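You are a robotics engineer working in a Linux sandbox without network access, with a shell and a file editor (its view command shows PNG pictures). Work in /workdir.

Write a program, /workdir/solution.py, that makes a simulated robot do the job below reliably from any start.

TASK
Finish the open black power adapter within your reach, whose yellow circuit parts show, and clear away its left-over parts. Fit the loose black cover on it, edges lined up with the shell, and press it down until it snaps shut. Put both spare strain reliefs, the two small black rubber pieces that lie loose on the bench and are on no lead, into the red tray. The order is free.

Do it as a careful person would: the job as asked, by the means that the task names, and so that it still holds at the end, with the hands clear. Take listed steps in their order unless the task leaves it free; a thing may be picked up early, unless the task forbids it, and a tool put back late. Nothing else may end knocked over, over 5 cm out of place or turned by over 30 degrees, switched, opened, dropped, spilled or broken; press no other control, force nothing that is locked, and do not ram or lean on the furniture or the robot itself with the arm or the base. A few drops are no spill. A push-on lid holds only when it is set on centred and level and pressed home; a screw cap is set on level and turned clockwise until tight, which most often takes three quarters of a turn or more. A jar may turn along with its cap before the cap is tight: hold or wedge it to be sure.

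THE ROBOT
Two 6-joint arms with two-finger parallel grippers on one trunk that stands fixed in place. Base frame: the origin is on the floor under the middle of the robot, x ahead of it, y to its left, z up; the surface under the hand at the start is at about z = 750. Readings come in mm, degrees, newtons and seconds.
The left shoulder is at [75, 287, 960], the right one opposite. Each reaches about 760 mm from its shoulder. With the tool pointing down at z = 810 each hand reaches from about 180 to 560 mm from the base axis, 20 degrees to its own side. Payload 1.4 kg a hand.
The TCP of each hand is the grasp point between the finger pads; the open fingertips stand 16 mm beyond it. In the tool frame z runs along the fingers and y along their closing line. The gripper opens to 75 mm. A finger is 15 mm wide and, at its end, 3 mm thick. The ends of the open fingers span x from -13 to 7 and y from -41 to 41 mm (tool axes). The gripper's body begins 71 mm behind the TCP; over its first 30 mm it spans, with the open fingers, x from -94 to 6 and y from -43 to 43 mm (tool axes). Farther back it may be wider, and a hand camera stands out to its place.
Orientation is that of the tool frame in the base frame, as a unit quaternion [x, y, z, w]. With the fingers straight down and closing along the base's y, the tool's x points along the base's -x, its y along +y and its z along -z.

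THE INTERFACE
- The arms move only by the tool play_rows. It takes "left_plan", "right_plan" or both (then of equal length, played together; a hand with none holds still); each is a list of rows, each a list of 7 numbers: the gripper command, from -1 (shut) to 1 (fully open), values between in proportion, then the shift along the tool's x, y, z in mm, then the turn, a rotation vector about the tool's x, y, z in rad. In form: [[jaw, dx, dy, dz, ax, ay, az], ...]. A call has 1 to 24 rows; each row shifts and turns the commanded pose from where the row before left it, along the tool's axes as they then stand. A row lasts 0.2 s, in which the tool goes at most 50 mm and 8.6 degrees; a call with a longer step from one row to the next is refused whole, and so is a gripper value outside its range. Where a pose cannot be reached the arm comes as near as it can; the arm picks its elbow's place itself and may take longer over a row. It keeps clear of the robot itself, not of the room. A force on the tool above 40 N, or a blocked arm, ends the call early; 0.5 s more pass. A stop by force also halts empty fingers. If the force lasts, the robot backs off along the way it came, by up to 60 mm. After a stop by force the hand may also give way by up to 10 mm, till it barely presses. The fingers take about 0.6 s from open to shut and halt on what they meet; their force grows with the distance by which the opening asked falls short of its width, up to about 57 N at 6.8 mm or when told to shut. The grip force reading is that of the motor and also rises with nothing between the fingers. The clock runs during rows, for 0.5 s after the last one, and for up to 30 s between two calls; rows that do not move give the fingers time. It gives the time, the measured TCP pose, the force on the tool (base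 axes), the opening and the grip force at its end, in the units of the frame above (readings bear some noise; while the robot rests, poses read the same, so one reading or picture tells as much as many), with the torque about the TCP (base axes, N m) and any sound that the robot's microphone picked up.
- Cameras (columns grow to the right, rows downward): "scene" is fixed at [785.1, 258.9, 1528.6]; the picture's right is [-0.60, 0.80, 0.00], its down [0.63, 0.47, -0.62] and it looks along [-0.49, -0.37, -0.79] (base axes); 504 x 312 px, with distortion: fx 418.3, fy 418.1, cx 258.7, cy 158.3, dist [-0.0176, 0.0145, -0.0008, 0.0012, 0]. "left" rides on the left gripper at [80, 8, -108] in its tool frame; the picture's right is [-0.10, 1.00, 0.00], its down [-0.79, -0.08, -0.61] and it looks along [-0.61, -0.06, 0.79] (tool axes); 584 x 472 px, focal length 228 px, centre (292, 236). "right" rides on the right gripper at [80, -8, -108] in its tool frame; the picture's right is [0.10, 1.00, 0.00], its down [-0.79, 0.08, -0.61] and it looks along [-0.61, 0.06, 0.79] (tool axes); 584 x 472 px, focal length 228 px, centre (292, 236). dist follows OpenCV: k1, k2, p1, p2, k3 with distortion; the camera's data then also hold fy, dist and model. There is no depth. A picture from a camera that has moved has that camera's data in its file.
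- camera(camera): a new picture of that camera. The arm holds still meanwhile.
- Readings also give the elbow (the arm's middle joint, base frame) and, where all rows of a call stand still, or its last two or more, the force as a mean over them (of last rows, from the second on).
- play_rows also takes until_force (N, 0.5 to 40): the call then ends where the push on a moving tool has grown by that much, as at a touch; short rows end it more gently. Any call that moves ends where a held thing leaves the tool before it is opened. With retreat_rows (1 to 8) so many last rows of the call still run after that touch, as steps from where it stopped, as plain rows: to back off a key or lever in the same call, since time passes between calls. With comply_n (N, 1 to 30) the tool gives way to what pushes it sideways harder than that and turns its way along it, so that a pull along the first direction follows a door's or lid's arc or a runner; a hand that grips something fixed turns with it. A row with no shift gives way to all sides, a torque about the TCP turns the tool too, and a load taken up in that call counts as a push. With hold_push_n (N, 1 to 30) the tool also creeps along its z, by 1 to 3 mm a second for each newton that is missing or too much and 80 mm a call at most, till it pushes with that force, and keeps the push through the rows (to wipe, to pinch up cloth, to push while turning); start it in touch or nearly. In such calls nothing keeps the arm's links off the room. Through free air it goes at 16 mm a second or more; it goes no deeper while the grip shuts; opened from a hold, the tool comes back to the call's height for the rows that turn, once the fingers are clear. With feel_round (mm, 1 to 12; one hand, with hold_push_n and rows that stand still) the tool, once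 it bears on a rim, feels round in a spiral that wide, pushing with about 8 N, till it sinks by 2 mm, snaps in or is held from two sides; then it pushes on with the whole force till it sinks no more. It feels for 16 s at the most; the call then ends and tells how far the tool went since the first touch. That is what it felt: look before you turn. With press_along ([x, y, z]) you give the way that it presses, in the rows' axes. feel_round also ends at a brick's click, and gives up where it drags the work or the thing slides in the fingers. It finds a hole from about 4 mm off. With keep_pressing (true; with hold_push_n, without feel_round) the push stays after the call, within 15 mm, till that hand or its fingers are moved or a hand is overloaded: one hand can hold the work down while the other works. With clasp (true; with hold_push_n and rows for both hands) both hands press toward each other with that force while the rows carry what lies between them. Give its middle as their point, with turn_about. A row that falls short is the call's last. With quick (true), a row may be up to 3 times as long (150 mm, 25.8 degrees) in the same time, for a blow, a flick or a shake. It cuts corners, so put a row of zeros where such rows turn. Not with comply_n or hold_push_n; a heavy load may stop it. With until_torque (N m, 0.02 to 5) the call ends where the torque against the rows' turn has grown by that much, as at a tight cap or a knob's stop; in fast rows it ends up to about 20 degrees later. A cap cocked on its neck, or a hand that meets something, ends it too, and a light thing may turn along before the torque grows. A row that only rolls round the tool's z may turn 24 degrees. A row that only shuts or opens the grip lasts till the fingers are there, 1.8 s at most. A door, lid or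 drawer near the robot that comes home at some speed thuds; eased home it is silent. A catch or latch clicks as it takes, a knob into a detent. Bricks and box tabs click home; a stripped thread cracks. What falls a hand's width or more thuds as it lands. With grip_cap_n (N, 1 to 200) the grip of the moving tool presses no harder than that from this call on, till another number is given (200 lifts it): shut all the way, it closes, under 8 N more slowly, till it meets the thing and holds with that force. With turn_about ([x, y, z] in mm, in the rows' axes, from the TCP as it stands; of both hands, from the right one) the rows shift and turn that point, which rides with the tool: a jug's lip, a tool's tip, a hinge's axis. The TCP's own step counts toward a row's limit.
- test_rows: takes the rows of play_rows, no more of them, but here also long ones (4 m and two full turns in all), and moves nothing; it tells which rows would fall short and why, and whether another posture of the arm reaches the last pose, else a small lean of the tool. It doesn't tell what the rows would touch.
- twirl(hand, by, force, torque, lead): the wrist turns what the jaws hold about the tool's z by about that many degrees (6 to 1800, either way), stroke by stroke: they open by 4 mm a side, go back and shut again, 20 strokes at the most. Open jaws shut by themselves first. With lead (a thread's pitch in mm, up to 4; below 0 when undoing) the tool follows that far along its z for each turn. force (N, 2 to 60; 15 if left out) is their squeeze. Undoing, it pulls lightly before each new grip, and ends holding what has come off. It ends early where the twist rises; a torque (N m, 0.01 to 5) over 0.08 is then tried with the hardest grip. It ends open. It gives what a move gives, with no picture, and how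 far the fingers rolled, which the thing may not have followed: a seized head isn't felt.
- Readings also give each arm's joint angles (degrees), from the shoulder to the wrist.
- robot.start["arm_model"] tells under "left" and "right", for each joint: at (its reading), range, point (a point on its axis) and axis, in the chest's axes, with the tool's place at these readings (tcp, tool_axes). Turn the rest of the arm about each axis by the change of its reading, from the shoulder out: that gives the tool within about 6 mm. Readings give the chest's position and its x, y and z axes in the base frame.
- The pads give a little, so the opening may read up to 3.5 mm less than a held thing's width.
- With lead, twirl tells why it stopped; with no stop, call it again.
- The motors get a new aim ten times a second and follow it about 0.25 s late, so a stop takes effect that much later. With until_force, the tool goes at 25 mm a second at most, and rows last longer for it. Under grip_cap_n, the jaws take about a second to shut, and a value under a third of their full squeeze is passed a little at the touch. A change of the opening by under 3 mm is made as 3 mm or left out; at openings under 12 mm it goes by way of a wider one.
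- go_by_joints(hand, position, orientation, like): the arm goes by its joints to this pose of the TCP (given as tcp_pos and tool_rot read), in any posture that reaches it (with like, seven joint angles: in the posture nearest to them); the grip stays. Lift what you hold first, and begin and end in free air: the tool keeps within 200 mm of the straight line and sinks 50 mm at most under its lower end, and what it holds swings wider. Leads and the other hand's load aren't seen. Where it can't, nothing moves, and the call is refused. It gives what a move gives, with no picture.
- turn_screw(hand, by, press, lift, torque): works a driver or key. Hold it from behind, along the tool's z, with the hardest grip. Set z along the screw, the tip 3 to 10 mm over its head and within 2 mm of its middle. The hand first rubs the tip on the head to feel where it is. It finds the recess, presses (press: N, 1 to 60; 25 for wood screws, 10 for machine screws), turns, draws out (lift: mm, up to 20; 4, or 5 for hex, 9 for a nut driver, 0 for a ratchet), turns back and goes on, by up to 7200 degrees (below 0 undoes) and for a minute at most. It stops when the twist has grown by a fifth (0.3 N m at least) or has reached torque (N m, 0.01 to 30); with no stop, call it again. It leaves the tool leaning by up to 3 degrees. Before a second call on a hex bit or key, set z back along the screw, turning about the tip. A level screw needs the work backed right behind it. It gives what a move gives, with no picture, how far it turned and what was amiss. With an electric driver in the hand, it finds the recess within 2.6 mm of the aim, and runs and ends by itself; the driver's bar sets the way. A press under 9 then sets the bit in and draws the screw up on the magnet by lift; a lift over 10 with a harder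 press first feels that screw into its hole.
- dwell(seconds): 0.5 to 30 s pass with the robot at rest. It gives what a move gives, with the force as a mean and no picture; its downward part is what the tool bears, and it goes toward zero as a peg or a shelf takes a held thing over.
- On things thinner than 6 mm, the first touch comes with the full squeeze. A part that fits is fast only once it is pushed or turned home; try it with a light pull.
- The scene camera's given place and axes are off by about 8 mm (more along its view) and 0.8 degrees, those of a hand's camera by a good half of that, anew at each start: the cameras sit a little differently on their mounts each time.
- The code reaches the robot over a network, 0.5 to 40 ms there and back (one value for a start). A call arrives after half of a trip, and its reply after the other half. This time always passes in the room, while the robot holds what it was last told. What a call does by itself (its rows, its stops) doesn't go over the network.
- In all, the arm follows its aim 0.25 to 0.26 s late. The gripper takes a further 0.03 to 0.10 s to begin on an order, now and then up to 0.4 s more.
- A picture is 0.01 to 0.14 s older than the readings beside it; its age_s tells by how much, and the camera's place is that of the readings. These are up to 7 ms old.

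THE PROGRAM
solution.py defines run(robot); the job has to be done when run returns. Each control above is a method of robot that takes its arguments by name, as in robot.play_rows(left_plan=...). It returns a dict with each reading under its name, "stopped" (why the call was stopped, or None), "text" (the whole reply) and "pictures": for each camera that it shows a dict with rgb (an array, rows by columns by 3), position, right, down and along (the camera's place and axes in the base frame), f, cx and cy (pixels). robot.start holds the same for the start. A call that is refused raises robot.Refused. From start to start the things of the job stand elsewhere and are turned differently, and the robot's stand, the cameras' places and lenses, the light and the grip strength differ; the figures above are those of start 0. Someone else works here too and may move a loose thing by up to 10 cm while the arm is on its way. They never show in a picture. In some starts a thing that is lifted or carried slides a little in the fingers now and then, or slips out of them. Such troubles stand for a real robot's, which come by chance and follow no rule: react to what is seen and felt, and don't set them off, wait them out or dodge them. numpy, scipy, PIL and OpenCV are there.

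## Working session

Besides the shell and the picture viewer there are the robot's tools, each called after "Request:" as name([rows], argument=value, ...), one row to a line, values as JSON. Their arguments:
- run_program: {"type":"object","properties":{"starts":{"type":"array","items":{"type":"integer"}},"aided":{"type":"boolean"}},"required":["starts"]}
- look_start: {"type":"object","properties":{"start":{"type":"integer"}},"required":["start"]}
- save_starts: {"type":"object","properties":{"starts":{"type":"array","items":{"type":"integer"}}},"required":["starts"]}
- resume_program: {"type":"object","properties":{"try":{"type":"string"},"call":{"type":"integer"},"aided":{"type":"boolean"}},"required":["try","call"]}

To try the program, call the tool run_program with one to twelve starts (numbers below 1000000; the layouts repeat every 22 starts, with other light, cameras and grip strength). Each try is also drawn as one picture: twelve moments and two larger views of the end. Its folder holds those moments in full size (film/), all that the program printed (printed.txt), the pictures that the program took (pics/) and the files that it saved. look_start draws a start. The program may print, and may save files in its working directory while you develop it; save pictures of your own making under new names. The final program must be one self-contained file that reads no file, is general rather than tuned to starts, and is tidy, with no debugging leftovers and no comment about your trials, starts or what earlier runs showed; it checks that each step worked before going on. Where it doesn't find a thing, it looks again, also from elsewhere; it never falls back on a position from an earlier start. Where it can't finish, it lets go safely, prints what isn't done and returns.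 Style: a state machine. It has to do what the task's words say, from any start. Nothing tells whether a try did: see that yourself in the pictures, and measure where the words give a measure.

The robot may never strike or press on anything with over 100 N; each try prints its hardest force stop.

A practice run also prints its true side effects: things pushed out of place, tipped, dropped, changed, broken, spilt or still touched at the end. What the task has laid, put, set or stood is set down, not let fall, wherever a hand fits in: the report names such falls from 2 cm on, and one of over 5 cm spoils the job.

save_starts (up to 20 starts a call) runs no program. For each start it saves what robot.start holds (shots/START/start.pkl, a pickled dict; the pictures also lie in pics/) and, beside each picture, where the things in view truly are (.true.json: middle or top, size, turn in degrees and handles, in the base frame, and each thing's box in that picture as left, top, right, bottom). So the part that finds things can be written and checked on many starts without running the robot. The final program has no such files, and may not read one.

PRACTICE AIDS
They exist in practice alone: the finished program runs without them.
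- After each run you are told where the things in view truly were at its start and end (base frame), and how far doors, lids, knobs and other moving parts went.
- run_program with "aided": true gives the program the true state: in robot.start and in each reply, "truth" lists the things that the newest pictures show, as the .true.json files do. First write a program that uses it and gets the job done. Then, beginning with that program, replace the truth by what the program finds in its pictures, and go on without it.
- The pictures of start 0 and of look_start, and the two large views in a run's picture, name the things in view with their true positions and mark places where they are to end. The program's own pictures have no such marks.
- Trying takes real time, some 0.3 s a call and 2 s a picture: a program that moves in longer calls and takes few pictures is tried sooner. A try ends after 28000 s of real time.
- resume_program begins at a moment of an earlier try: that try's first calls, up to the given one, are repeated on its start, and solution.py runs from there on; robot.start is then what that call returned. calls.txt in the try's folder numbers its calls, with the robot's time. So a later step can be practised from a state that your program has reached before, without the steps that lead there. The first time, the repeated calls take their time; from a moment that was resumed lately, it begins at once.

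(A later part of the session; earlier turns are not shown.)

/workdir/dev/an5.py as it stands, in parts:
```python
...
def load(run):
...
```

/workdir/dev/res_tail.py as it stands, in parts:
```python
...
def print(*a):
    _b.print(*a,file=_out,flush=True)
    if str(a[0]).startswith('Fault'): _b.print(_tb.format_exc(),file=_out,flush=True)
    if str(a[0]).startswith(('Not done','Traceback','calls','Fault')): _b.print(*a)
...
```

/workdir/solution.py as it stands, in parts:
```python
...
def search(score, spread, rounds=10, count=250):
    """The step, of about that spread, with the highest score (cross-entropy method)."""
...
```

Request:
run_program(starts=[380,381,382,383,384,385,386,387,388,389,390,391])

```text
start 380: the program ran to its end; ended at 465 s after 479 calls; force stops 0; side effects: none; picture: runs/112_start380/film.png
truly, at the start (base frame, mm): closed power adapter middle [489.0, 84.0, 772.0], turned -133.0 degrees; spare strain relief middle [359.0, 197.0, 754.0], turned 35.0 degrees; red reject tray middle [586.0, -67.0, 775.0], turned -144.0 degrees; spare strain relief middle [452.0, -46.0, 760.0], turned -60.0 degrees; white rag middle [220.0, -60.0, 762.0], its own corners [[306.0, -40.0, 760.0], [252.0, -66.0, 753.0], [191.0, -156.0, 758.0], [138.0, 30.0, 742.0]], 49% lying open; output lead middle [420.0, 169.0, 756.0]; white rag middle [366.0, -293.0, 764.0], its own corners [[446.0, -257.0, 755.0], [386.0, -282.0, 751.0], [265.0, -352.0, 753.0], [365.0, -171.0, 751.0]], 40% lying open; strain relief middle [435.0, 112.0, 773.0], turned -133.0 degrees; coiled lead middle [471.0, 250.0, 755.0], turned 47.0 degrees; plug lead middle [496.0, 296.0, 752.0]; adapter cover middle [559.0, 148.0, 765.0], turned -135.0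 degrees; barrel plug middle [547.0, 330.0, 755.0], turned -135.0 degrees
truly, at the end (base frame, mm): closed power adapter middle [489.0, 85.0, 772.0], turned -133.0 degrees; spare strain relief middle [603.0, -90.0, 758.0], turned -66.0 degrees; red reject tray middle [588.0, -67.0, 775.0], turned -144.0 degrees; spare strain relief middle [565.0, -80.0, 758.0], turned -151.0 degrees; white rag middle [366.0, -293.0, 764.0], its own corners [[446.0, -257.0, 755.0], [386.0, -282.0, 751.0], [265.0, -352.0, 753.0], [365.0, -171.0, 751.0]], 40% lying open; white rag middle [220.0, -60.0, 762.0], its own corners [[306.0, -40.0, 760.0], [252.0, -66.0, 753.0], [191.0, -156.0, 758.0], [138.0, 30.0, 742.0]], 49% lying open; plug lead middle [496.0, 296.0, 752.0]; coiled lead middle [471.0, 250.0, 755.0], turned 47.0 degrees; output lead middle [420.0, 170.0, 756.0]; barrel plug middle [547.0, 330.0, 755.0], turned -135.0 degrees; adapter cover middle [489.0, 85.0, 784.0], turned -133.0 degrees
truly, parts that move: desk fan vanes turns from 0 (shut) to 180 (open) degrees: -0 at the start, -0 to -0 on the way, -0 at the end

start 381: the program ran to its end; ended at 361 s after 381 calls; force stops 0; side effects: none; picture: runs/112_start381/film.png
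truly, at the start (base frame, mm): closed power adapter middle [489.0, -57.0, 772.0], turned -133.0 degrees; spare strain relief middle [384.0, 80.0, 754.0], turned 86.0 degrees; red reject tray middle [589.0, -187.0, 775.0], turned -133.0 degrees; spare strain relief middle [387.0, -232.0, 760.0], turned 160.0 degrees; white rag middle [220.0, -202.0, 762.0], its own corners [[306.0, -182.0, 760.0], [252.0, -208.0, 753.0], [191.0, -297.0, 758.0], [138.0, -111.0, 742.0]], 49% lying open; output lead middle [420.0, 28.0, 756.0]; strain relief middle [435.0, -29.0, 773.0], turned -133.0 degrees; coiled lead middle [471.0, 109.0, 755.0], turned 47.0 degrees; plug lead middle [496.0, 155.0, 752.0]; white rag middle [366.0, -435.0, 764.0], its own corners [[446.0, -399.0, 755.0], [387.0, -423.0, 751.0], [265.0, -493.0, 753.0], [365.0, -313.0, 751.0]], 40% lying open; adapter cover middle [559.0, 7.0, 765.0], turned -135.0 degrees; barrel plug middle [547.0, 189.0, 755.0], turned -135.0 degrees
truly, at the end (base frame, mm): closed power adapter middle [490.0, -61.0, 772.0], turned -133.0 degrees; spare strain relief middle [584.0, -196.0, 758.0], turned 103.0 degrees; red reject tray middle [591.0, -187.0, 775.0], turned -133.0 degrees; spare strain relief middle [547.0, -208.0, 758.0], turned 102.0 degrees; white rag middle [220.0, -202.0, 762.0], its own corners [[306.0, -182.0, 760.0], [252.0, -208.0, 753.0], [191.0, -297.0, 758.0], [138.0, -111.0, 742.0]], 49% lying open; white rag middle [366.0, -435.0, 764.0], its own corners [[446.0, -399.0, 755.0], [387.0, -423.0, 751.0], [265.0, -493.0, 753.0], [365.0, -313.0, 751.0]], 40% lying open; desk fan middle [449.0, 578.0, 879.0], turned 130.0 degrees; adapter cover middle [490.0, -61.0, 784.0], turned -133.0 degrees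; strain relief middle [437.0, -33.0, 773.0], turned -135.0 degrees; output lead middle [421.0, 27.0, 756.0]
truly, parts that move: desk fan vanes turns from 0 (shut) to 180 (open) degrees: -0 at the start, -0 to -0 on the way, -0 at the end; desk fan speed dial turns from 0 (shut) to 120 (open) degrees: 0 at the start, 0 to 0 on the way, 0 at the end

start 382: the program ran to its end; ended at 339 s after 338 calls; force stops 0; side effects: none; picture: runs/112_start382/film.png
truly, at the start (base frame, mm): closed power adapter middle [453.0, 49.0, 772.0], turned -133.0 degrees; spare strain relief middle [225.0, 23.0, 754.0], turned -84.0 degrees; red reject tray middle [568.0, -69.0, 775.0], turned -135.0 degrees; spare strain relief middle [347.0, -119.0, 760.0], turned 10.0 degrees; strain relief middle [400.0, 77.0, 773.0], turned -133.0 degrees; output lead middle [384.0, 134.0, 756.0]; coiled lead middle [436.0, 215.0, 755.0], turned 47.0 degrees; white rag middle [185.0, -96.0, 762.0], its own corners [[270.0, -76.0, 760.0], [216.0, -102.0, 753.0], [155.0, -191.0, 758.0], [103.0, -5.0, 742.0]], 49% lying open; adapter cover middle [523.0, 113.0, 765.0], turned -135.0 degrees; plug lead middle [460.0, 261.0, 752.0]; white rag middle [330.0, -329.0, 764.0], its own corners [[411.0, -293.0, 755.0], [351.0, -317.0, 751.0], [230.0, -387.0, 753.0], [329.0, -207.0, 751.0]], 40% lying open; barrel plug middle [512.0, 295.0, 755.0], turned -135.0 degrees
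truly, at the end (base frame, mm): closed power adapter middle [454.0, 49.0, 772.0], turned -133.0 degrees; spare strain relief middle [539.0, -86.0, 758.0], turned -65.0 degrees; red reject tray middle [571.0, -68.0, 775.0], turned -135.0 degrees; spare strain relief middle [564.0, -80.0, 758.0], turned -65.0 degrees; white rag middle [330.0, -329.0, 764.0], its own corners [[411.0, -293.0, 755.0], [351.0, -317.0, 751.0], [230.0, -387.0, 753.0], [329.0, -207.0, 751.0]], 40% lying open; white rag middle [185.0, -96.0, 762.0], its own corners [[270.0, -76.0, 760.0], [216.0, -102.0, 753.0], [155.0, -191.0, 758.0], [103.0, -5.0, 742.0]], 49% lying open; plug lead middle [460.0, 261.0, 752.0]; adapter cover middle [454.0, 49.0, 784.0], turned -133.0 degrees; coiled lead middle [436.0, 215.0, 755.0], turned 47.0 degrees; barrel plug middle [512.0, 295.0, 755.0], turned -135.0 degrees; strain relief middle [400.0, 77.0, 773.0], turned -133.0 degrees; aluminium profile middle [672.0, -205.0, 770.0], turned -133.0 degrees; output lead middle [384.0, 134.0, 756.0]
truly, parts that move: desk fan vanes turns from 0 (shut) to 180 (open) degrees: -0 at the start, -0 to -0 on the way, -0 at the end; desk fan speed dial turns from 0 (shut) to 120 (open) degrees: 0 at the start, 0 to 0 on the way, 0 at the end

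start 383: the program ran to its end; ended at 344 s after 352 calls; force stops 0; side effects: none; picture: runs/112_start383/film.png
truly, at the start (base frame, mm): closed power adapter middle [559.0, 14.0, 772.0], turned -133.0 degrees; spare strain relief middle [440.0, -4.0, 754.0], turned -170.0 degrees; red reject tray middle [579.0, -204.0, 775.0], turned -130.0 degrees; spare strain relief middle [475.0, -38.0, 760.0], turned -170.0 degrees; white rag middle [291.0, -131.0, 762.0], its own corners [[376.0, -111.0, 760.0], [322.0, -137.0, 753.0], [262.0, -226.0, 758.0], [209.0, -41.0, 742.0]], 49% lying open; output lead middle [490.0, 99.0, 756.0]; strain relief middle [506.0, 41.0, 773.0], turned -133.0 degrees; white rag middle [436.0, -364.0, 764.0], its own corners [[517.0, -328.0, 755.0], [457.0, -353.0, 751.0], [336.0, -423.0, 753.0], [435.0, -242.0, 751.0]], 40% lying open; coiled lead middle [542.0, 180.0, 755.0], turned 47.0 degrees; plug lead middle [566.0, 226.0, 752.0]; adapter cover middle [629.0, 78.0, 765.0], turned -135.0 degrees
truly, at the end (base frame, mm): closed power adapter middle [560.0, 12.0, 772.0], turned -133.0 degrees; spare strain relief middle [592.0, -195.0, 758.0], turned -79.0 degrees; red reject tray middle [579.0, -204.0, 775.0], turned -130.0 degrees; spare strain relief middle [550.0, -224.0, 758.0], turned -79.0 degrees; white rag middle [291.0, -131.0, 762.0], its own corners [[376.0, -111.0, 760.0], [322.0, -137.0, 753.0], [262.0, -226.0, 758.0], [209.0, -41.0, 742.0]], 49% lying open; white rag middle [436.0, -364.0, 764.0], its own corners [[517.0, -328.0, 755.0], [457.0, -353.0, 751.0], [336.0, -423.0, 753.0], [435.0, -242.0, 751.0]], 40% lying open; strain relief middle [507.0, 40.0, 773.0], turned -133.0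 degrees; adapter cover middle [560.0, 12.0, 784.0], turned -133.0 degrees
truly, parts that move: desk fan vanes turns from 0 (shut) to 180 (open) degrees: -0 at the start, -0 to -0 on the way, -0 at the end

start 384: the program ran to its end; ended at 412 s after 437 calls; force stops 0; side effects: none; picture: runs/112_start384/film.png
truly, at the start (base frame, mm): closed power adapter middle [489.0, 14.0, 772.0], turned -133.0 degrees; spare strain relief middle [382.0, 109.0, 754.0], turned 171.0 degrees; red reject tray middle [535.0, -168.0, 775.0], turned -134.0 degrees; spare strain relief middle [409.0, -117.0, 760.0], turned -37.0 degrees; white rag middle [220.0, -131.0, 762.0], its own corners [[306.0, -111.0, 760.0], [252.0, -137.0, 753.0], [191.0, -226.0, 758.0], [138.0, -41.0, 742.0]], 49% lying open; output lead middle [420.0, 99.0, 756.0]; strain relief middle [435.0, 41.0, 773.0], turned -133.0 degrees; coiled lead middle [471.0, 180.0, 755.0], turned 47.0 degrees; plug lead middle [496.0, 226.0, 752.0]; white rag middle [366.0, -364.0, 764.0], its own corners [[446.0, -328.0, 755.0], [387.0, -353.0, 751.0], [265.0, -423.0, 753.0], [365.0, -242.0, 751.0]], 40% lying open; adapter cover middle [559.0, 78.0, 765.0], turned -135.0 degrees; barrel plug middle [547.0, 260.0, 755.0], turned -135.0 degrees
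truly, at the end (base frame, mm): closed power adapter middle [488.0, 13.0, 772.0], turned -133.0 degrees; spare strain relief middle [517.0, -184.0, 758.0], turned 108.0 degrees; red reject tray middle [535.0, -168.0, 775.0], turned -134.0 degrees; spare strain relief middle [538.0, -168.0, 758.0], turned -74.0 degrees; white rag middle [366.0, -364.0, 764.0], its own corners [[446.0, -328.0, 755.0], [387.0, -353.0, 751.0], [265.0, -423.0, 753.0], [365.0, -242.0, 751.0]], 40% lying open; white rag middle [220.0, -131.0, 762.0], its own corners [[306.0, -111.0, 760.0], [252.0, -137.0, 753.0], [191.0, -226.0, 758.0], [138.0, -41.0, 742.0]], 49% lying open; desk fan middle [449.0, 649.0, 879.0], turned 130.0 degrees; adapter cover middle [488.0, 13.0, 784.0], turned -133.0 degrees; strain relief middle [435.0, 41.0, 773.0], turned -133.0 degrees; plug lead middle [496.0, 226.0, 752.0]; coiled lead middle [471.0, 180.0, 755.0], turned 47.0 degrees; barrel plug middle [547.0, 260.0, 755.0], turned -135.0 degrees; output lead middle [420.0, 99.0, 756.0]
truly, parts that move: desk fan vanes turns from 0 (shut) to 180 (open) degrees: -0 at the start, -0 to -0 on the way, -0 at the end; desk fan speed dial turns from 0 (shut) to 120 (open) degrees: 0 at the start, 0 to 0 on the way, 0 at the end

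start 385: the program ran to its end; ended at 415 s after 443 calls; force stops 0; side effects: none; picture: runs/112_start385/film.png
truly, at the start (base frame, mm): closed power adapter middle [489.0, 84.0, 772.0], turned -133.0 degrees; spare strain relief middle [290.0, 85.0, 754.0], turned -105.0 degrees; red reject tray middle [573.0, -78.0, 775.0], turned -135.0 degrees; spare strain relief middle [517.0, 6.0, 760.0], turned -67.0 degrees; white rag middle [220.0, -60.0, 762.0], its own corners [[306.0, -40.0, 760.0], [252.0, -66.0, 753.0], [191.0, -156.0, 758.0], [138.0, 30.0, 742.0]], 49% lying open; output lead middle [420.0, 169.0, 756.0]; strain relief middle [435.0, 112.0, 773.0], turned -133.0 degrees; white rag middle [366.0, -293.0, 764.0], its own corners [[446.0, -257.0, 755.0], [386.0, -282.0, 751.0], [265.0, -352.0, 753.0], [365.0, -171.0, 751.0]], 40% lying open; coiled lead middle [471.0, 250.0, 755.0], turned 47.0 degrees; plug lead middle [496.0, 296.0, 752.0]; adapter cover middle [559.0, 148.0, 765.0], turned -135.0 degrees; barrel plug middle [547.0, 330.0, 755.0], turned -135.0 degrees
truly, at the end (base frame, mm): closed power adapter middle [486.0, 83.0, 772.0], turned -135.0 degrees; red reject tray middle [573.0, -78.0, 775.0], turned -135.0 degrees; spare strain relief middle [526.0, -96.0, 758.0], turned -68.0 degrees; white rag middle [366.0, -293.0, 764.0], its own corners [[446.0, -257.0, 755.0], [386.0, -282.0, 751.0], [265.0, -352.0, 753.0], [365.0, -171.0, 751.0]], 40% lying open; white rag middle [220.0, -60.0, 762.0], its own corners [[306.0, -40.0, 760.0], [252.0, -66.0, 753.0], [191.0, -156.0, 758.0], [138.0, 30.0, 742.0]], 49% lying open; plug lead middle [496.0, 296.0, 752.0]; desk fan middle [449.0, 719.0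, 879.0], turned 130.0 degrees; coiled lead middle [471.0, 250.0, 755.0], turned 47.0 degrees; barrel plug middle [547.0, 330.0, 755.0], turned -135.0 degrees; output lead middle [419.0, 170.0, 756.0]; adapter cover middle [486.0, 83.0, 784.0], turned -135.0 degrees
truly, parts that move: desk fan vanes turns from 0 (shut) to 180 (open) degrees: -0 at the start, -0 to -0 on the way, -0 at the end

start 386: the program ran to its end; ended at 434 s after 438 calls; force stops 0; side effects: none; picture: runs/112_start386/film.png
truly, at the start (base frame, mm): closed power adapter middle [453.0, 49.0, 772.0], turned -133.0 degrees; spare strain relief middle [396.0, -25.0, 753.0], turned -25.0 degrees; red reject tray middle [557.0, -112.0, 775.0], turned -128.0 degrees; spare strain relief middle [366.0, 14.0, 760.0], turned 119.0 degrees; output lead middle [384.0, 134.0, 756.0]; strain relief middle [400.0, 77.0, 773.0], turned -133.0 degrees; white rag middle [185.0, -96.0, 762.0], its own corners [[270.0, -76.0, 760.0], [216.0, -102.0, 753.0], [155.0, -191.0, 758.0], [103.0, -5.0, 742.0]], 49% lying open; coiled lead middle [436.0, 215.0, 755.0], turned 47.0 degrees; plug lead middle [460.0, 261.0, 752.0]; adapter cover middle [523.0, 113.0, 765.0], turned -135.0 degrees; barrel plug middle [512.0, 295.0, 755.0], turned -135.0 degrees; white rag middle [330.0, -329.0, 764.0], its own corners [[411.0, -293.0, 755.0], [351.0, -317.0, 751.0], [230.0, -387.0, 753.0], [329.0, -207.0, 751.0]], 40% lying open
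truly, at the end (base frame, mm): closed power adapter middle [456.0, 46.0, 772.0], turned -133.0 degrees; spare strain relief middle [512.0, -136.0, 758.0], turned -91.0 degrees; red reject tray middle [558.0, -110.0, 775.0], turned -129.0 degrees; spare strain relief middle [552.0, -126.0, 758.0], turned 111.0 degrees; white rag middle [330.0, -329.0, 764.0], its own corners [[411.0, -293.0, 755.0], [351.0, -317.0, 751.0], [230.0, -387.0, 753.0], [329.0, -207.0, 751.0]], 40% lying open; white rag middle [185.0, -96.0, 762.0], its own corners [[270.0, -76.0, 760.0], [216.0, -102.0, 753.0], [155.0, -191.0, 758.0], [103.0, -5.0, 742.0]], 49% lying open; plug lead middle [460.0, 261.0, 752.0]; coiled lead middle [436.0, 215.0, 755.0], turned 47.0 degrees; barrel plug middle [512.0, 295.0, 755.0], turned -135.0 degrees; adapter cover middle [456.0, 46.0, 784.0], turned -133.0 degrees; strain relief middle [403.0, 74.0, 773.0], turned -134.0 degrees; output lead middle [386.0, 133.0, 756.0]; aluminium profile middle [672.0, -205.0, 770.0], turned -133.0 degrees
truly, parts that move: desk fan vanes turns from 0 (shut) to 180 (open) degrees: -0 at the start, -0 to -0 on the way, -0 at the end; desk fan speed dial turns from 0 (shut) to 120 (open) degrees: 0 at the start, 0 to 0 on the way, 0 at the end

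start 387: the program ran to its end; ended at 337 s after 356 calls; force stops 0; side effects: none; picture: runs/112_start387/film.png
truly, at the start (base frame, mm): closed power adapter middle [559.0, 13.0, 772.0], turned -133.0 degrees; spare strain relief middle [408.0, -8.0, 754.0], turned -3.0 degrees; red reject tray middle [659.0, -160.0, 775.0], turned -135.0 degrees; spare strain relief middle [451.0, -39.0, 760.0], turned 113.0 degrees; white rag middle [291.0, -131.0, 762.0], its own corners [[376.0, -111.0, 760.0], [322.0, -137.0, 753.0], [262.0, -226.0, 758.0], [209.0, -41.0, 742.0]], 49% lying open; strain relief middle [506.0, 41.0, 773.0], turned -133.0 degrees; output lead middle [490.0, 99.0, 756.0]; white rag middle [436.0, -364.0, 764.0], its own corners [[517.0, -328.0, 755.0], [457.0, -353.0, 751.0], [336.0, -423.0, 753.0], [435.0, -242.0, 751.0]], 40% lying open; coiled lead middle [542.0, 180.0, 755.0], turned 47.0 degrees; plug lead middle [566.0, 225.0, 752.0]; adapter cover middle [629.0, 78.0, 765.0], turned -135.0 degrees
truly, at the end (base frame, mm): closed power adapter middle [560.0, 13.0, 772.0], turned -133.0 degrees; spare strain relief middle [680.0, -205.0, 758.0], turned -76.0 degrees; red reject tray middle [663.0, -159.0, 775.0], turned -134.0 degrees; spare strain relief middle [647.0, -175.0, 758.0], turned 106.0 degrees; white rag middle [291.0, -131.0, 762.0], its own corners [[376.0, -111.0, 760.0], [322.0, -137.0, 753.0], [262.0, -226.0, 758.0], [209.0, -41.0, 742.0]], 49% lying open; white rag middle [436.0, -364.0, 764.0], its own corners [[517.0, -328.0, 755.0], [457.0, -353.0, 751.0], [336.0, -423.0, 753.0], [435.0, -242.0, 751.0]], 40% lying open; strain relief middle [507.0, 40.0, 773.0], turned -133.0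 degrees; adapter cover middle [560.0, 13.0, 784.0], turned -133.0 degrees
truly, parts that move: desk fan vanes turns from 0 (shut) to 180 (open) degrees: -0 at the start, -0 to -0 on the way, -0 at the end

start 388: the program ran to its end; ended at 340 s after 359 calls; force stops 0; side effects: none; picture: runs/112_start388/film.png
truly, at the start (base frame, mm): closed power adapter middle [489.0, -57.0, 772.0], turned -133.0 degrees; spare strain relief middle [292.0, -112.0, 754.0], turned -8.0 degrees; red reject tray middle [656.0, -150.0, 775.0], turned -133.0 degrees; spare strain relief middle [440.0, -171.0, 760.0], turned -17.0 degrees; white rag middle [220.0, -202.0, 762.0], its own corners [[306.0, -182.0, 760.0], [252.0, -208.0, 753.0], [191.0, -297.0, 758.0], [138.0, -111.0, 742.0]], 49% lying open; output lead middle [420.0, 28.0, 756.0]; strain relief middle [435.0, -29.0, 773.0], turned -133.0 degrees; coiled lead middle [471.0, 109.0, 755.0], turned 47.0 degrees; plug lead middle [496.0, 155.0, 752.0]; white rag middle [366.0, -435.0, 764.0], its own corners [[446.0, -399.0, 755.0], [387.0, -423.0, 751.0], [265.0, -493.0, 753.0], [365.0, -313.0, 751.0]], 40% lying open; adapter cover middle [559.0, 7.0, 765.0], turned -135.0 degrees; barrel plug middle [547.0, 189.0, 755.0], turned -135.0 degrees
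truly, at the end (base frame, mm): closed power adapter middle [489.0, -57.0, 772.0], turned -133.0 degrees; spare strain relief middle [620.0, -164.0, 758.0], turned -76.0 degrees; red reject tray middle [663.0, -148.0, 775.0], turned -133.0 degrees; spare strain relief middle [654.0, -159.0, 758.0], turned -75.0 degrees; white rag middle [220.0, -202.0, 762.0], its own corners [[306.0, -182.0, 760.0], [252.0, -208.0, 753.0], [191.0, -297.0, 758.0], [138.0, -111.0, 742.0]], 49% lying open; white rag middle [366.0, -435.0, 764.0], its own corners [[446.0, -399.0, 755.0], [387.0, -423.0, 751.0], [265.0, -493.0, 753.0], [365.0, -313.0, 751.0]], 40% lying open; adapter cover middle [489.0, -57.0, 784.0], turned -133.0 degrees; strain relief middle [435.0, -29.0, 773.0], turned -133.0 degrees; output lead middle [419.0, 28.0, 756.0]
truly, parts that move: desk fan speed dial turns from 0 (shut) to 120 (open) degrees: 0 at the start, 0 to 0 on the way, 0 at the end; desk fan vanes turns from 0 (shut) to 180 (open) degrees: -0 at the start, -0 to -0 on the way, -0 at the end

start 389: the program ran to its end; ended at 339 s after 359 calls; force stops 0; side effects: none; picture: runs/112_start389/film.png
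truly, at the start (base frame, mm): closed power adapter middle [524.0, 49.0, 772.0], turned -133.0 degrees; spare strain relief middle [444.0, -61.0, 753.0], turned -63.0 degrees; red reject tray middle [573.0, -136.0, 775.0], turned 46.0 degrees; spare strain relief middle [487.0, -55.0, 760.0], turned 50.0 degrees; white rag middle [256.0, -96.0, 762.0], its own corners [[341.0, -76.0, 760.0], [287.0, -102.0, 753.0], [226.0, -191.0, 758.0], [174.0, -5.0, 742.0]], 49% lying open; strain relief middle [471.0, 77.0, 773.0], turned -133.0 degrees; output lead middle [455.0, 134.0, 756.0]; white rag middle [401.0, -329.0, 764.0], its own corners [[482.0, -293.0, 755.0], [422.0, -317.0, 751.0], [301.0, -387.0, 753.0], [400.0, -207.0, 751.0]], 40% lying open; coiled lead middle [506.0, 215.0, 755.0], turned 47.0 degrees; plug lead middle [531.0, 261.0, 752.0]; adapter cover middle [594.0, 113.0, 765.0], turned -135.0 degrees; barrel plug middle [582.0, 295.0, 755.0], turned -135.0 degrees
truly, at the end (base frame, mm): closed power adapter middle [525.0, 48.0, 772.0], turned -133.0 degrees; spare strain relief middle [524.0, -195.0, 758.0], turned -12.0 degrees; red reject tray middle [547.0, -183.0, 775.0], turned 43.0 degrees; spare strain relief middle [551.0, -182.0, 758.0], turned -74.0 degrees; white rag middle [401.0, -329.0, 764.0], its own corners [[482.0, -293.0, 755.0], [422.0, -317.0, 751.0], [301.0, -387.0, 753.0], [400.0, -207.0, 751.0]], 40% lying open; white rag middle [256.0, -96.0, 762.0], its own corners [[341.0, -76.0, 760.0], [287.0, -102.0, 753.0], [226.0, -191.0, 758.0], [174.0, -5.0, 742.0]], 49% lying open; adapter cover middle [526.0, 47.0, 785.0], turned -133.0 degrees; strain relief middle [472.0, 75.0, 773.0], turned -133.0 degrees; plug lead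 middle [531.0, 261.0, 752.0]; coiled lead middle [506.0, 215.0, 755.0], turned 47.0 degrees
truly, parts that move: desk fan vanes turns from 0 (shut) to 180 (open) degrees: -0 at the start, -0 to -0 on the way, -0 at the end

start 390: the program ran to its end; ended at 313 s after 330 calls; force stops 0; side effects: none; picture: runs/112_start390/film.png
truly, at the start (base frame, mm): closed power adapter middle [453.0, 49.0, 772.0], turned -133.0 degrees; spare strain relief middle [342.0, 80.0, 754.0], turned 174.0 degrees; red reject tray middle [537.0, -113.0, 775.0], turned -135.0 degrees; spare strain relief middle [441.0, -71.0, 760.0], turned 138.0 degrees; white rag middle [185.0, -96.0, 762.0], its own corners [[270.0, -76.0, 760.0], [216.0, -102.0, 753.0], [155.0, -191.0, 758.0], [103.0, -5.0, 742.0]], 49% lying open; strain relief middle [400.0, 77.0, 773.0], turned -133.0 degrees; output lead middle [384.0, 134.0, 756.0]; white rag middle [330.0, -329.0, 764.0], its own corners [[411.0, -293.0, 755.0], [351.0, -317.0, 751.0], [230.0, -387.0, 753.0], [329.0, -207.0, 751.0]], 40% lying open; coiled lead middle [436.0, 215.0, 755.0], turned 47.0 degrees; adapter cover middle [523.0, 113.0, 765.0], turned -135.0 degrees; plug lead middle [460.0, 261.0, 752.0]; barrel plug middle [512.0, 295.0, 755.0], turned -135.0 degrees; aluminium profile middle [672.0, -205.0, 770.0], turned -133.0 degrees
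truly, at the end (base frame, mm): closed power adapter middle [453.0, 48.0, 772.0], turned -133.0 degrees; spare strain relief middle [544.0, -112.0, 758.0], turned 112.0 degrees; red reject tray middle [538.0, -114.0, 775.0], turned -135.0 degrees; spare strain relief middle [521.0, -138.0, 758.0], turned 20.0 degrees; white rag middle [330.0, -329.0, 764.0], its own corners [[411.0, -293.0, 755.0], [351.0, -317.0, 751.0], [230.0, -387.0, 753.0], [329.0, -207.0, 751.0]], 40% lying open; white rag middle [185.0, -96.0, 762.0], its own corners [[270.0, -76.0, 760.0], [216.0, -102.0, 753.0], [155.0, -191.0, 758.0], [103.0, -5.0, 742.0]], 49% lying open; plug lead middle [460.0, 261.0, 752.0]; adapter cover middle [453.0, 48.0, 784.0], turned -133.0 degrees; coiled lead middle [436.0, 215.0, 755.0], turned 47.0 degrees; barrel plug middle [512.0, 295.0, 755.0], turned -135.0 degrees; strain relief middle [400.0, 76.0, 774.0], turned -133.0 degrees; output lead middle [384.0, 134.0, 756.0]; aluminium profile middle [672.0, -205.0, 770.0], turned -133.0 degrees
truly, parts that move: desk fan vanes turns from 0 (shut) to 180 (open) degrees: -0 at the start, -0 to -0 on the way, -0 at the end; desk fan speed dial turns from 0 (shut) to 120 (open) degrees: 0 at the start, 0 to 0 on the way, 0 at the end

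start 391: the program ran to its end; ended at 323 s after 332 calls; force stops 0; side effects: none; picture: runs/112_start391/film.png
truly, at the start (base frame, mm): closed power adapter middle [524.0, 49.0, 772.0], turned -133.0 degrees; spare strain relief middle [365.0, 45.0, 754.0], turned -124.0 degrees; red reject tray middle [580.0, -129.0, 775.0], turned 46.0 degrees; spare strain relief middle [449.0, 8.0, 760.0], turned -20.0 degrees; white rag middle [256.0, -96.0, 762.0], its own corners [[341.0, -76.0, 760.0], [287.0, -102.0, 753.0], [226.0, -191.0, 758.0], [174.0, -5.0, 742.0]], 49% lying open; white rag middle [401.0, -329.0, 764.0], its own corners [[482.0, -293.0, 755.0], [422.0, -317.0, 751.0], [301.0, -387.0, 753.0], [400.0, -207.0, 751.0]], 40% lying open; strain relief middle [471.0, 77.0, 773.0], turned -133.0 degrees; output lead middle [455.0, 134.0, 756.0]; coiled lead middle [506.0, 215.0, 755.0], turned 47.0 degrees; plug lead middle [531.0, 261.0, 752.0]; adapter cover middle [594.0, 113.0, 765.0], turned -135.0 degrees
truly, at the end (base frame, mm): closed power adapter middle [524.0, 49.0, 772.0], turned -133.0 degrees; spare strain relief middle [544.0, -150.0, 758.0], turned -74.0 degrees; red reject tray middle [580.0, -129.0, 775.0], turned 46.0 degrees; spare strain relief middle [570.0, -142.0, 758.0], turned -71.0 degrees; white rag middle [401.0, -329.0, 764.0], its own corners [[482.0, -293.0, 755.0], [422.0, -317.0, 751.0], [301.0, -387.0, 753.0], [400.0, -207.0, 751.0]], 40% lying open; white rag middle [256.0, -96.0, 762.0], its own corners [[341.0, -76.0, 760.0], [287.0, -102.0, 753.0], [226.0, -191.0, 758.0], [174.0, -5.0, 742.0]], 49% lying open; adapter cover middle [524.0, 49.0, 784.0], turned -133.0 degrees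; plug lead middle [531.0, 261.0, 752.0]; strain relief middle [471.0, 76.0, 773.0], turned -133.0 degrees; coiled lead middle [506.0, 215.0, 755.0], turned 47.0 degrees
truly, parts that move: desk fan vanes turns from 0 (shut) to 180 (open) degrees: -0 at the start, -0 to -0 on the way, -0 at the end
```

```bash
cd /workdir/runs; for s in $(seq 380 391); do echo -n "$s:[$(cat 112_start$s/printed.txt | tr '\n' '|')] "; done; echo; python3 - <<'E'
import glob,cv2,numpy as np
f=sorted(glob.glob('/workdir/runs/112_start385/pics/*_right.png'))[-1]; print(f)
a=cv2.imread(f); a=cv2.resize(a,None,fx=1.5,fy=1.5,interpolation=cv2.INTER_CUBIC)
b=cv2.imread(sorted(glob.glob('/workdir/runs/112_start385/film/*.png'))[-1]); print(b.shape)
b=cv2.resize(b,(int(b.shape[1]*a.shape[0]/b.shape[0]),a.shape[0]),interpolation=cv2.INTER_CUBIC)
cv2.imwrite('/workdir/view/c385.png',np.hstack([a,b[:,:b.shape[1]*2//3]]))
E
```

```text
380:[] 381:[] 382:[] 383:[] 384:[] 385:[] 386:[] 387:[] 388:[] 389:[] 390:[] 391:[] 
/workdir/runs/112_start385/pics/484_right.png
(400, 640, 3)
```

View /workdir/view/c385.png

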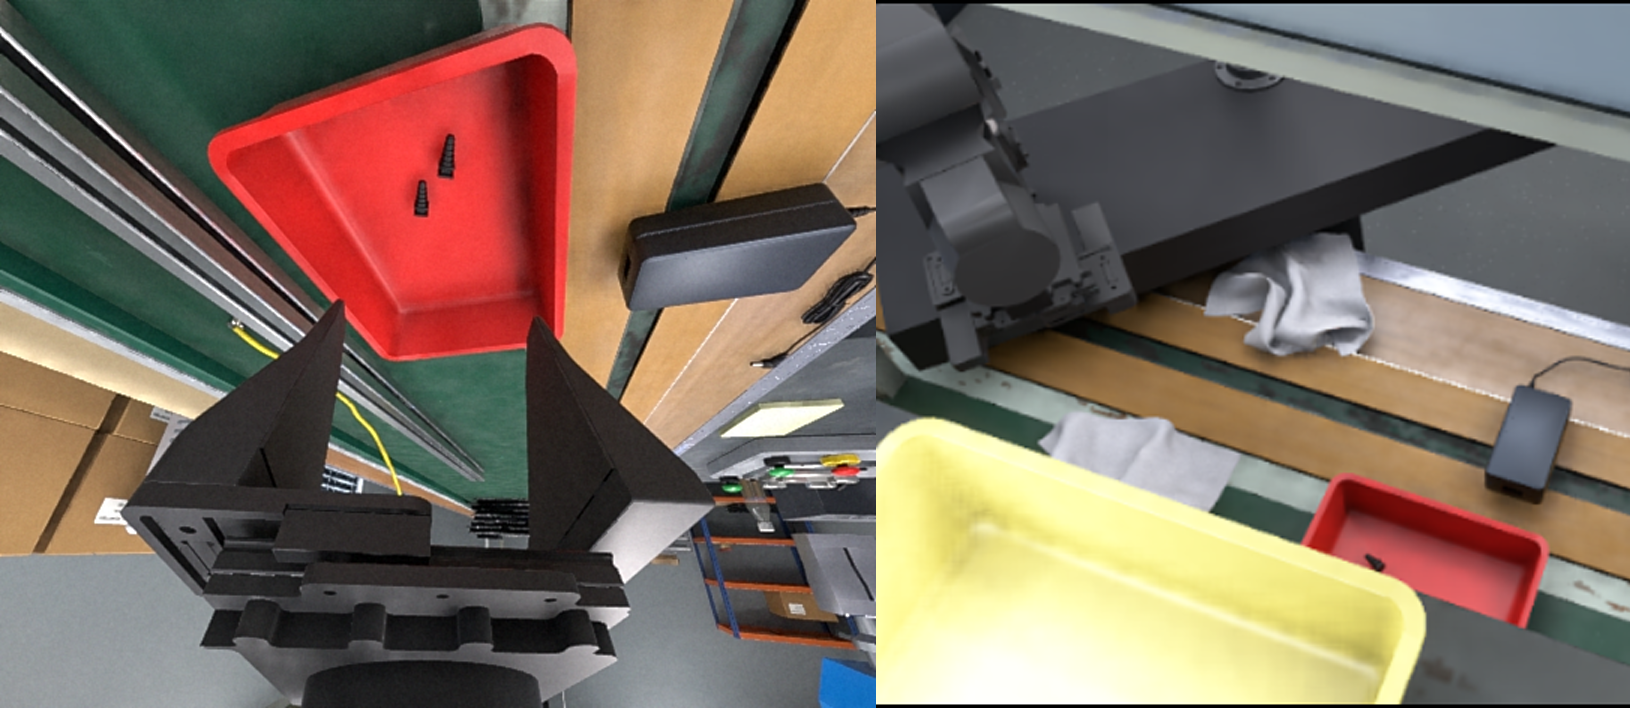

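View /workdir/runs/112_start389/film.png

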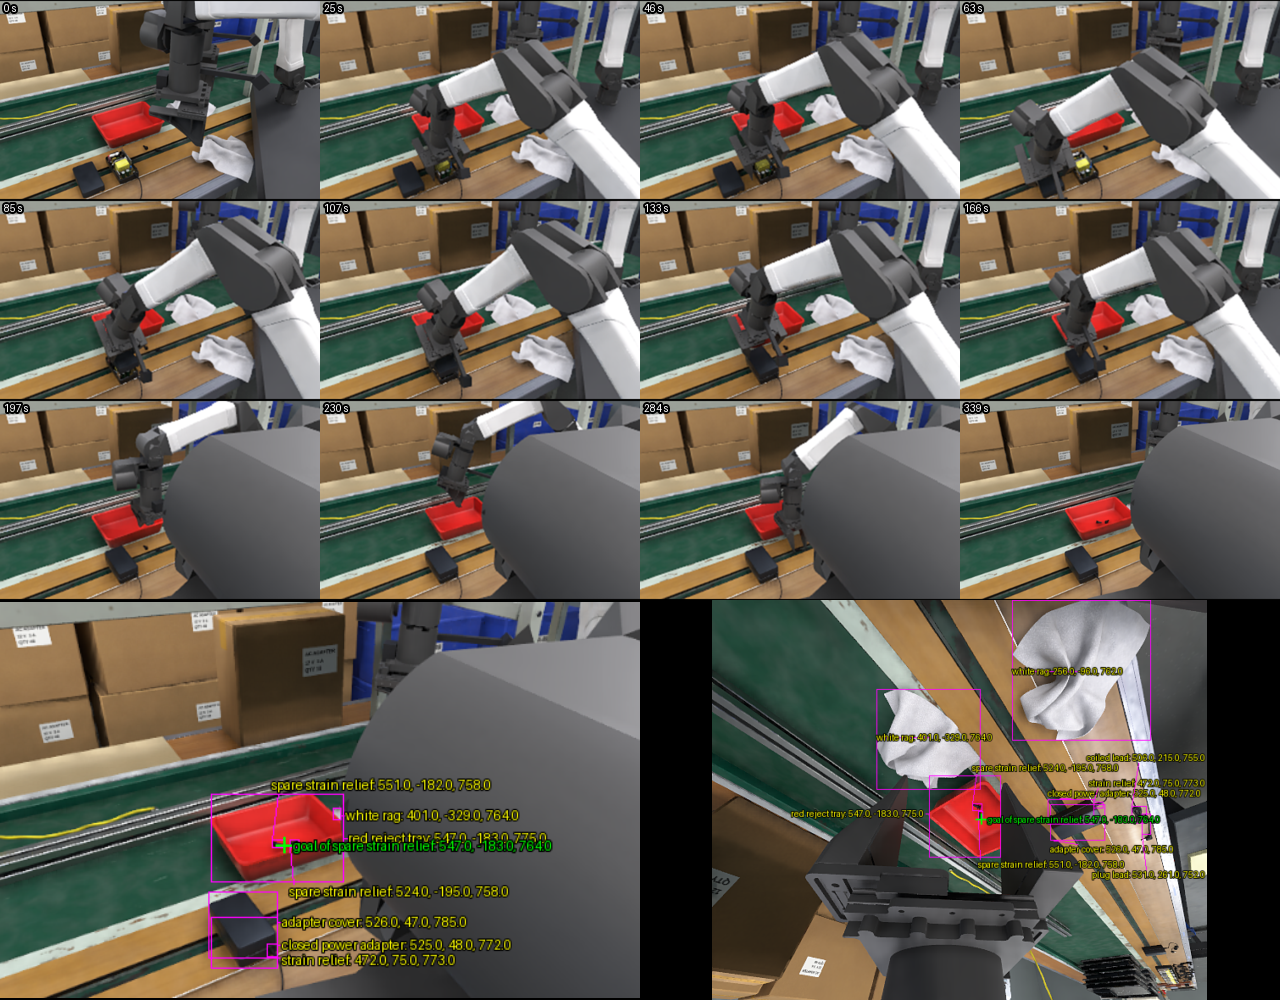

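```bash
cd /workdir/runs/112_start389; awk '$2>170 && $2<250 && $4=="camera"' calls.txt | tr '\n' ';'; echo; python3 - <<'E'
import glob,cv2,numpy as np,json
fs=sorted(glob.glob('pics/*_right.png'))[1:10]
ims=[]
for f in fs:
    j=json.load(open(f[:-4]+'.json')); print(f,j.get('position'))
    a=cv2.resize(cv2.imread(f),None,fx=0.7,fy=0.7,interpolation=cv2.INTER_AREA)
    cv2.putText(a,f[5:8],(5,22),0,0.7,(0,255,255),2); ims.append(a)
cv2.imwrite('/workdir/view/c389.png',np.vstack([np.hstack(ims[i:i+3]) for i in (0,3,6)]))
E
```

```text
197 175.6 s camera;200 180.3 s camera;204 186.1 s camera;206 188.0 s camera;208 189.9 s camera;212 198.1 s camera;214 199.2 s camera;236 214.8 s camera;241 224.2 s camera;244 228.0 s camera;
pics/228_right.png [420.8, -218.9, 949.3]
pics/233_right.png [314.5, -120.6, 991.8]
pics/235_right.png [359.7, -70.1, 959.7]
pics/237_right.png [381.1, -136.4, 941.8]
pics/242_right.png [553.2, -111.5, 934.6]
pics/244_right.png [551.5, -111.9, 896.9]
pics/267_right.png [552.2, -107.8, 876.6]
pics/273_right.png [420.8, -193.0, 951.6]
pics/276_right.png [443.0, -222.7, 913.2]
```

View /workdir/view/c389.png

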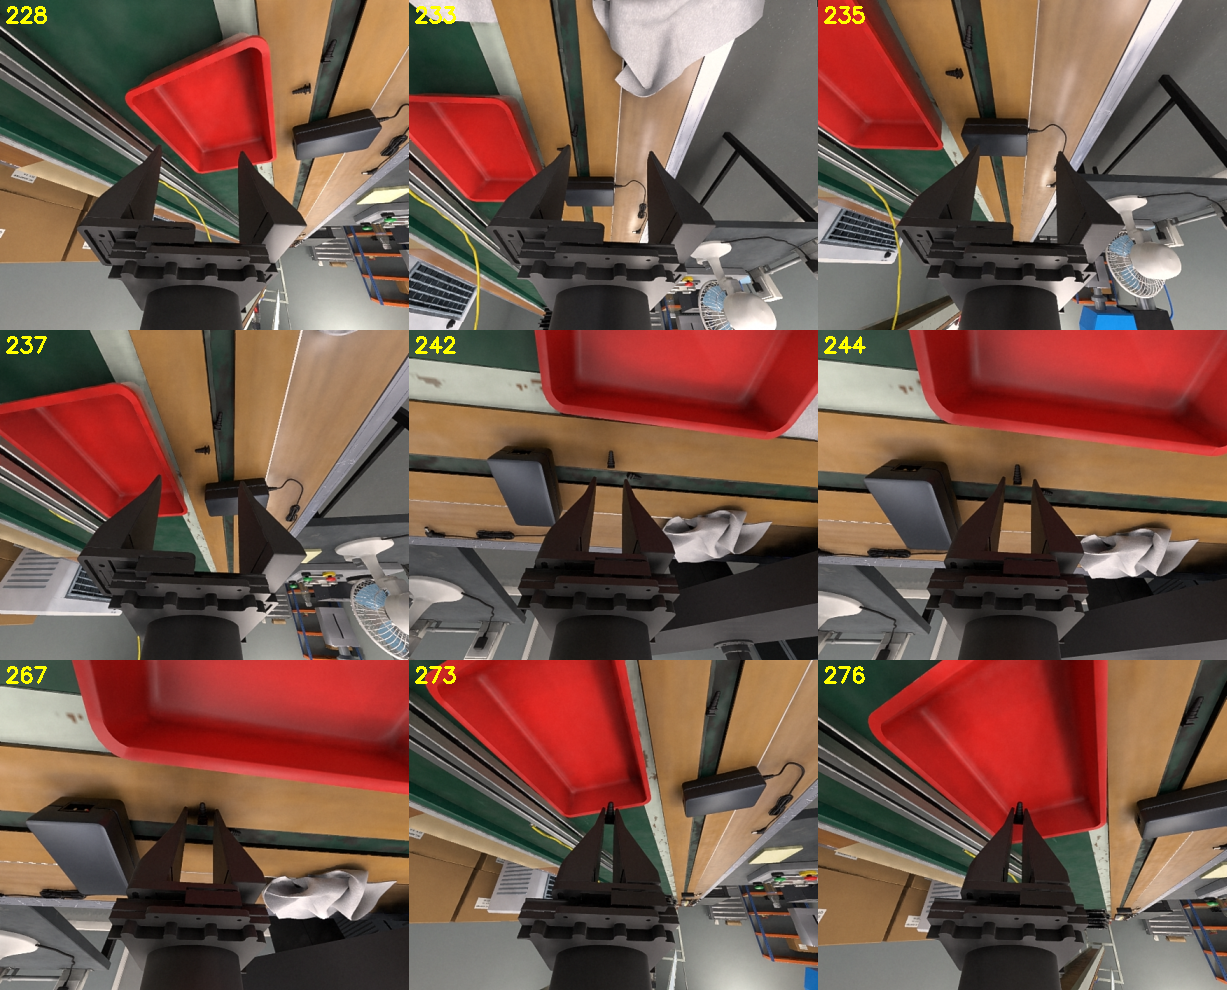

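```bash
cd /workdir; python3 - <<'E'
import ast,re,collections,tokenize,io
s=open('solution.py').read(); t=ast.parse(s)
names=collections.Counter()
for n in ast.walk(t):
    if isinstance(n,ast.Name) and isinstance(n.ctx,ast.Load): names[n.id]+=1
    if isinstance(n,ast.Attribute) and isinstance(n.ctx,ast.Load): names[n.attr]+=1
defs=[n.name for n in ast.walk(t) if isinstance(n,(ast.FunctionDef,ast.ClassDef))]
st=[n.id for n in ast.walk(t) if isinstance(n,ast.Name) and isinstance(n.ctx,ast.Store)]+[n.attr for n in ast.walk(t) if isinstance(n,ast.Attribute) and isinstance(n.ctx,ast.Store)]
print('unused:',sorted({d for d in defs+st if not names[d] and not d.startswith('_')}))
print('imports:',[ast.unparse(n) for n in ast.walk(t) if isinstance(n,(ast.Import,ast.ImportFrom))])
print('prints:',[l.strip() for l in s.splitlines() if 'print(' in l])
print('io:',re.findall(r'\bopen\(|imread|imwrite|np\.load|pickle|\["truth"\]|sleep',s))
print('trial words:',[l.strip() for l in s.splitlines() if re.search(r'(#|""").*\b(start \d|runs?|trials?|tries|debug|TODO|earlier)\b',l)])
E
grep -n "#" solution.py | grep -v "^.*# ---" | sed 's/^\([0-9]*\):.*#/\1 #/' | cut -c1-130
```

```text
unused: []
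imports: ['from collections import Counter', 'from contextlib import suppress', 'import cv2', 'import numpy as np', 'from numpy.linalg import inv, norm', 'from scipy.spatial.transform import Rotation']
prints: ['print("Not done: the adapter\'s cover is not snapped shut.")', 'print(f"Not done: {len(self.in_tray)} of the 2 spare strain reliefs lie in the tray.")', 'print(f"Fault in {state.__name__}: {fault!r}")']
io: []
trial words: ['"""A picture redrawn on a level plane, one pixel a mm; rows run along x."""', '"""The pixels of points on lines that run along one direction, and their normals toward another."""', '"""How far the shell has to be swung for its near rim to run along the light line."""', '"""Fit the shell by its near end alone. That tells a slight turn no better than the earlier views did."""', '"""Whether a dark line runs on from the thin end, as it does from the plug and from a fitted relief."""']
107 # The long edges of the wood: x, z and the side on which the wood lies.
116 # a cover that is rolled by more than this has slid off the shell to one side
117 # of the cover's edge over the shell's foot
123 # in the shell, whose x points away from the lead
129 # half its length and width
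131 # A strain relief about its middle, lying on its side; x points to its thin end.
251 # Low on black things alone, also where they shine.
330 # pixels by which a bright ground eats into a dark thing
491 # The boards' near edge is marked by their white face, which shows from the front alone.
530 # The fingers stay dark in all the pictures while what lies behind them changes.
553 # the hand clears everything on the bench at this height
560 # how far the aim leads each joint before it slips
561 # mm at the hand per degree
562 # N m per degree
564 # of the elbow: the straighter the arm, the more it jerks
577 # from the pose that is read to the true one
578 # whether a picture has told that error yet
579 # how much too high the pictures put the hand
581 # what was heard while this arm moved
583 # the joint angles that the motors are told
584 # what the rows, which go in tenths of a mm, have missed that aim by
589 # Kinematics
657 # Readings
663 # The angles are read in tenths of a degree; the tool's position is read more finely.
694 # Motion
766 # the motors then keep the aim that they have
811 # it sinks on while the hand is held up
822 # a little along the fingers, where the arm is stiffer
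845 # Sight
864 # the error's angles change little from pose to pose
1057 # its edge would pass for the cover's
1140 # Part of the tray may be out of sight, so each corner of the red patch is tried as one of the tray's.
1197 # The bright trim mirrors the room, so its shades tell nothing.
1254 # mind the steps
1270 # near the thick end: the thin one would squirt out of the grip
1368 # Attempt by attempt, in the shell: how high the finger brushes the wire in, where the cover is let go
1369 # and where along it the fingers squeeze.
1381 # the other arm is parked
1455 # Keeping track of the shell and the cover
1462 # the known place comes first
1491 # The lip keeps a low cover in line, and one that hung far over the shell's side would tip.
1540 # The adapter
1646 # Whatever height and pitch the flat cover seems to have, the shell will seem to have too.
1756 # pushing on the cover has moved the adapter, and its lead pulls
1764 # from too far on, it cannot slide back
1770 # by its near end, so that a push cannot take it too far
1780 # the fingers' slanted front stands that far ahead
1824 # A cover that springs open again has pinched the wire.
1828 # The strain reliefs
1935 # the touch tells the height better than the picture does
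1940 # a finger has come down on the groove's edge
```

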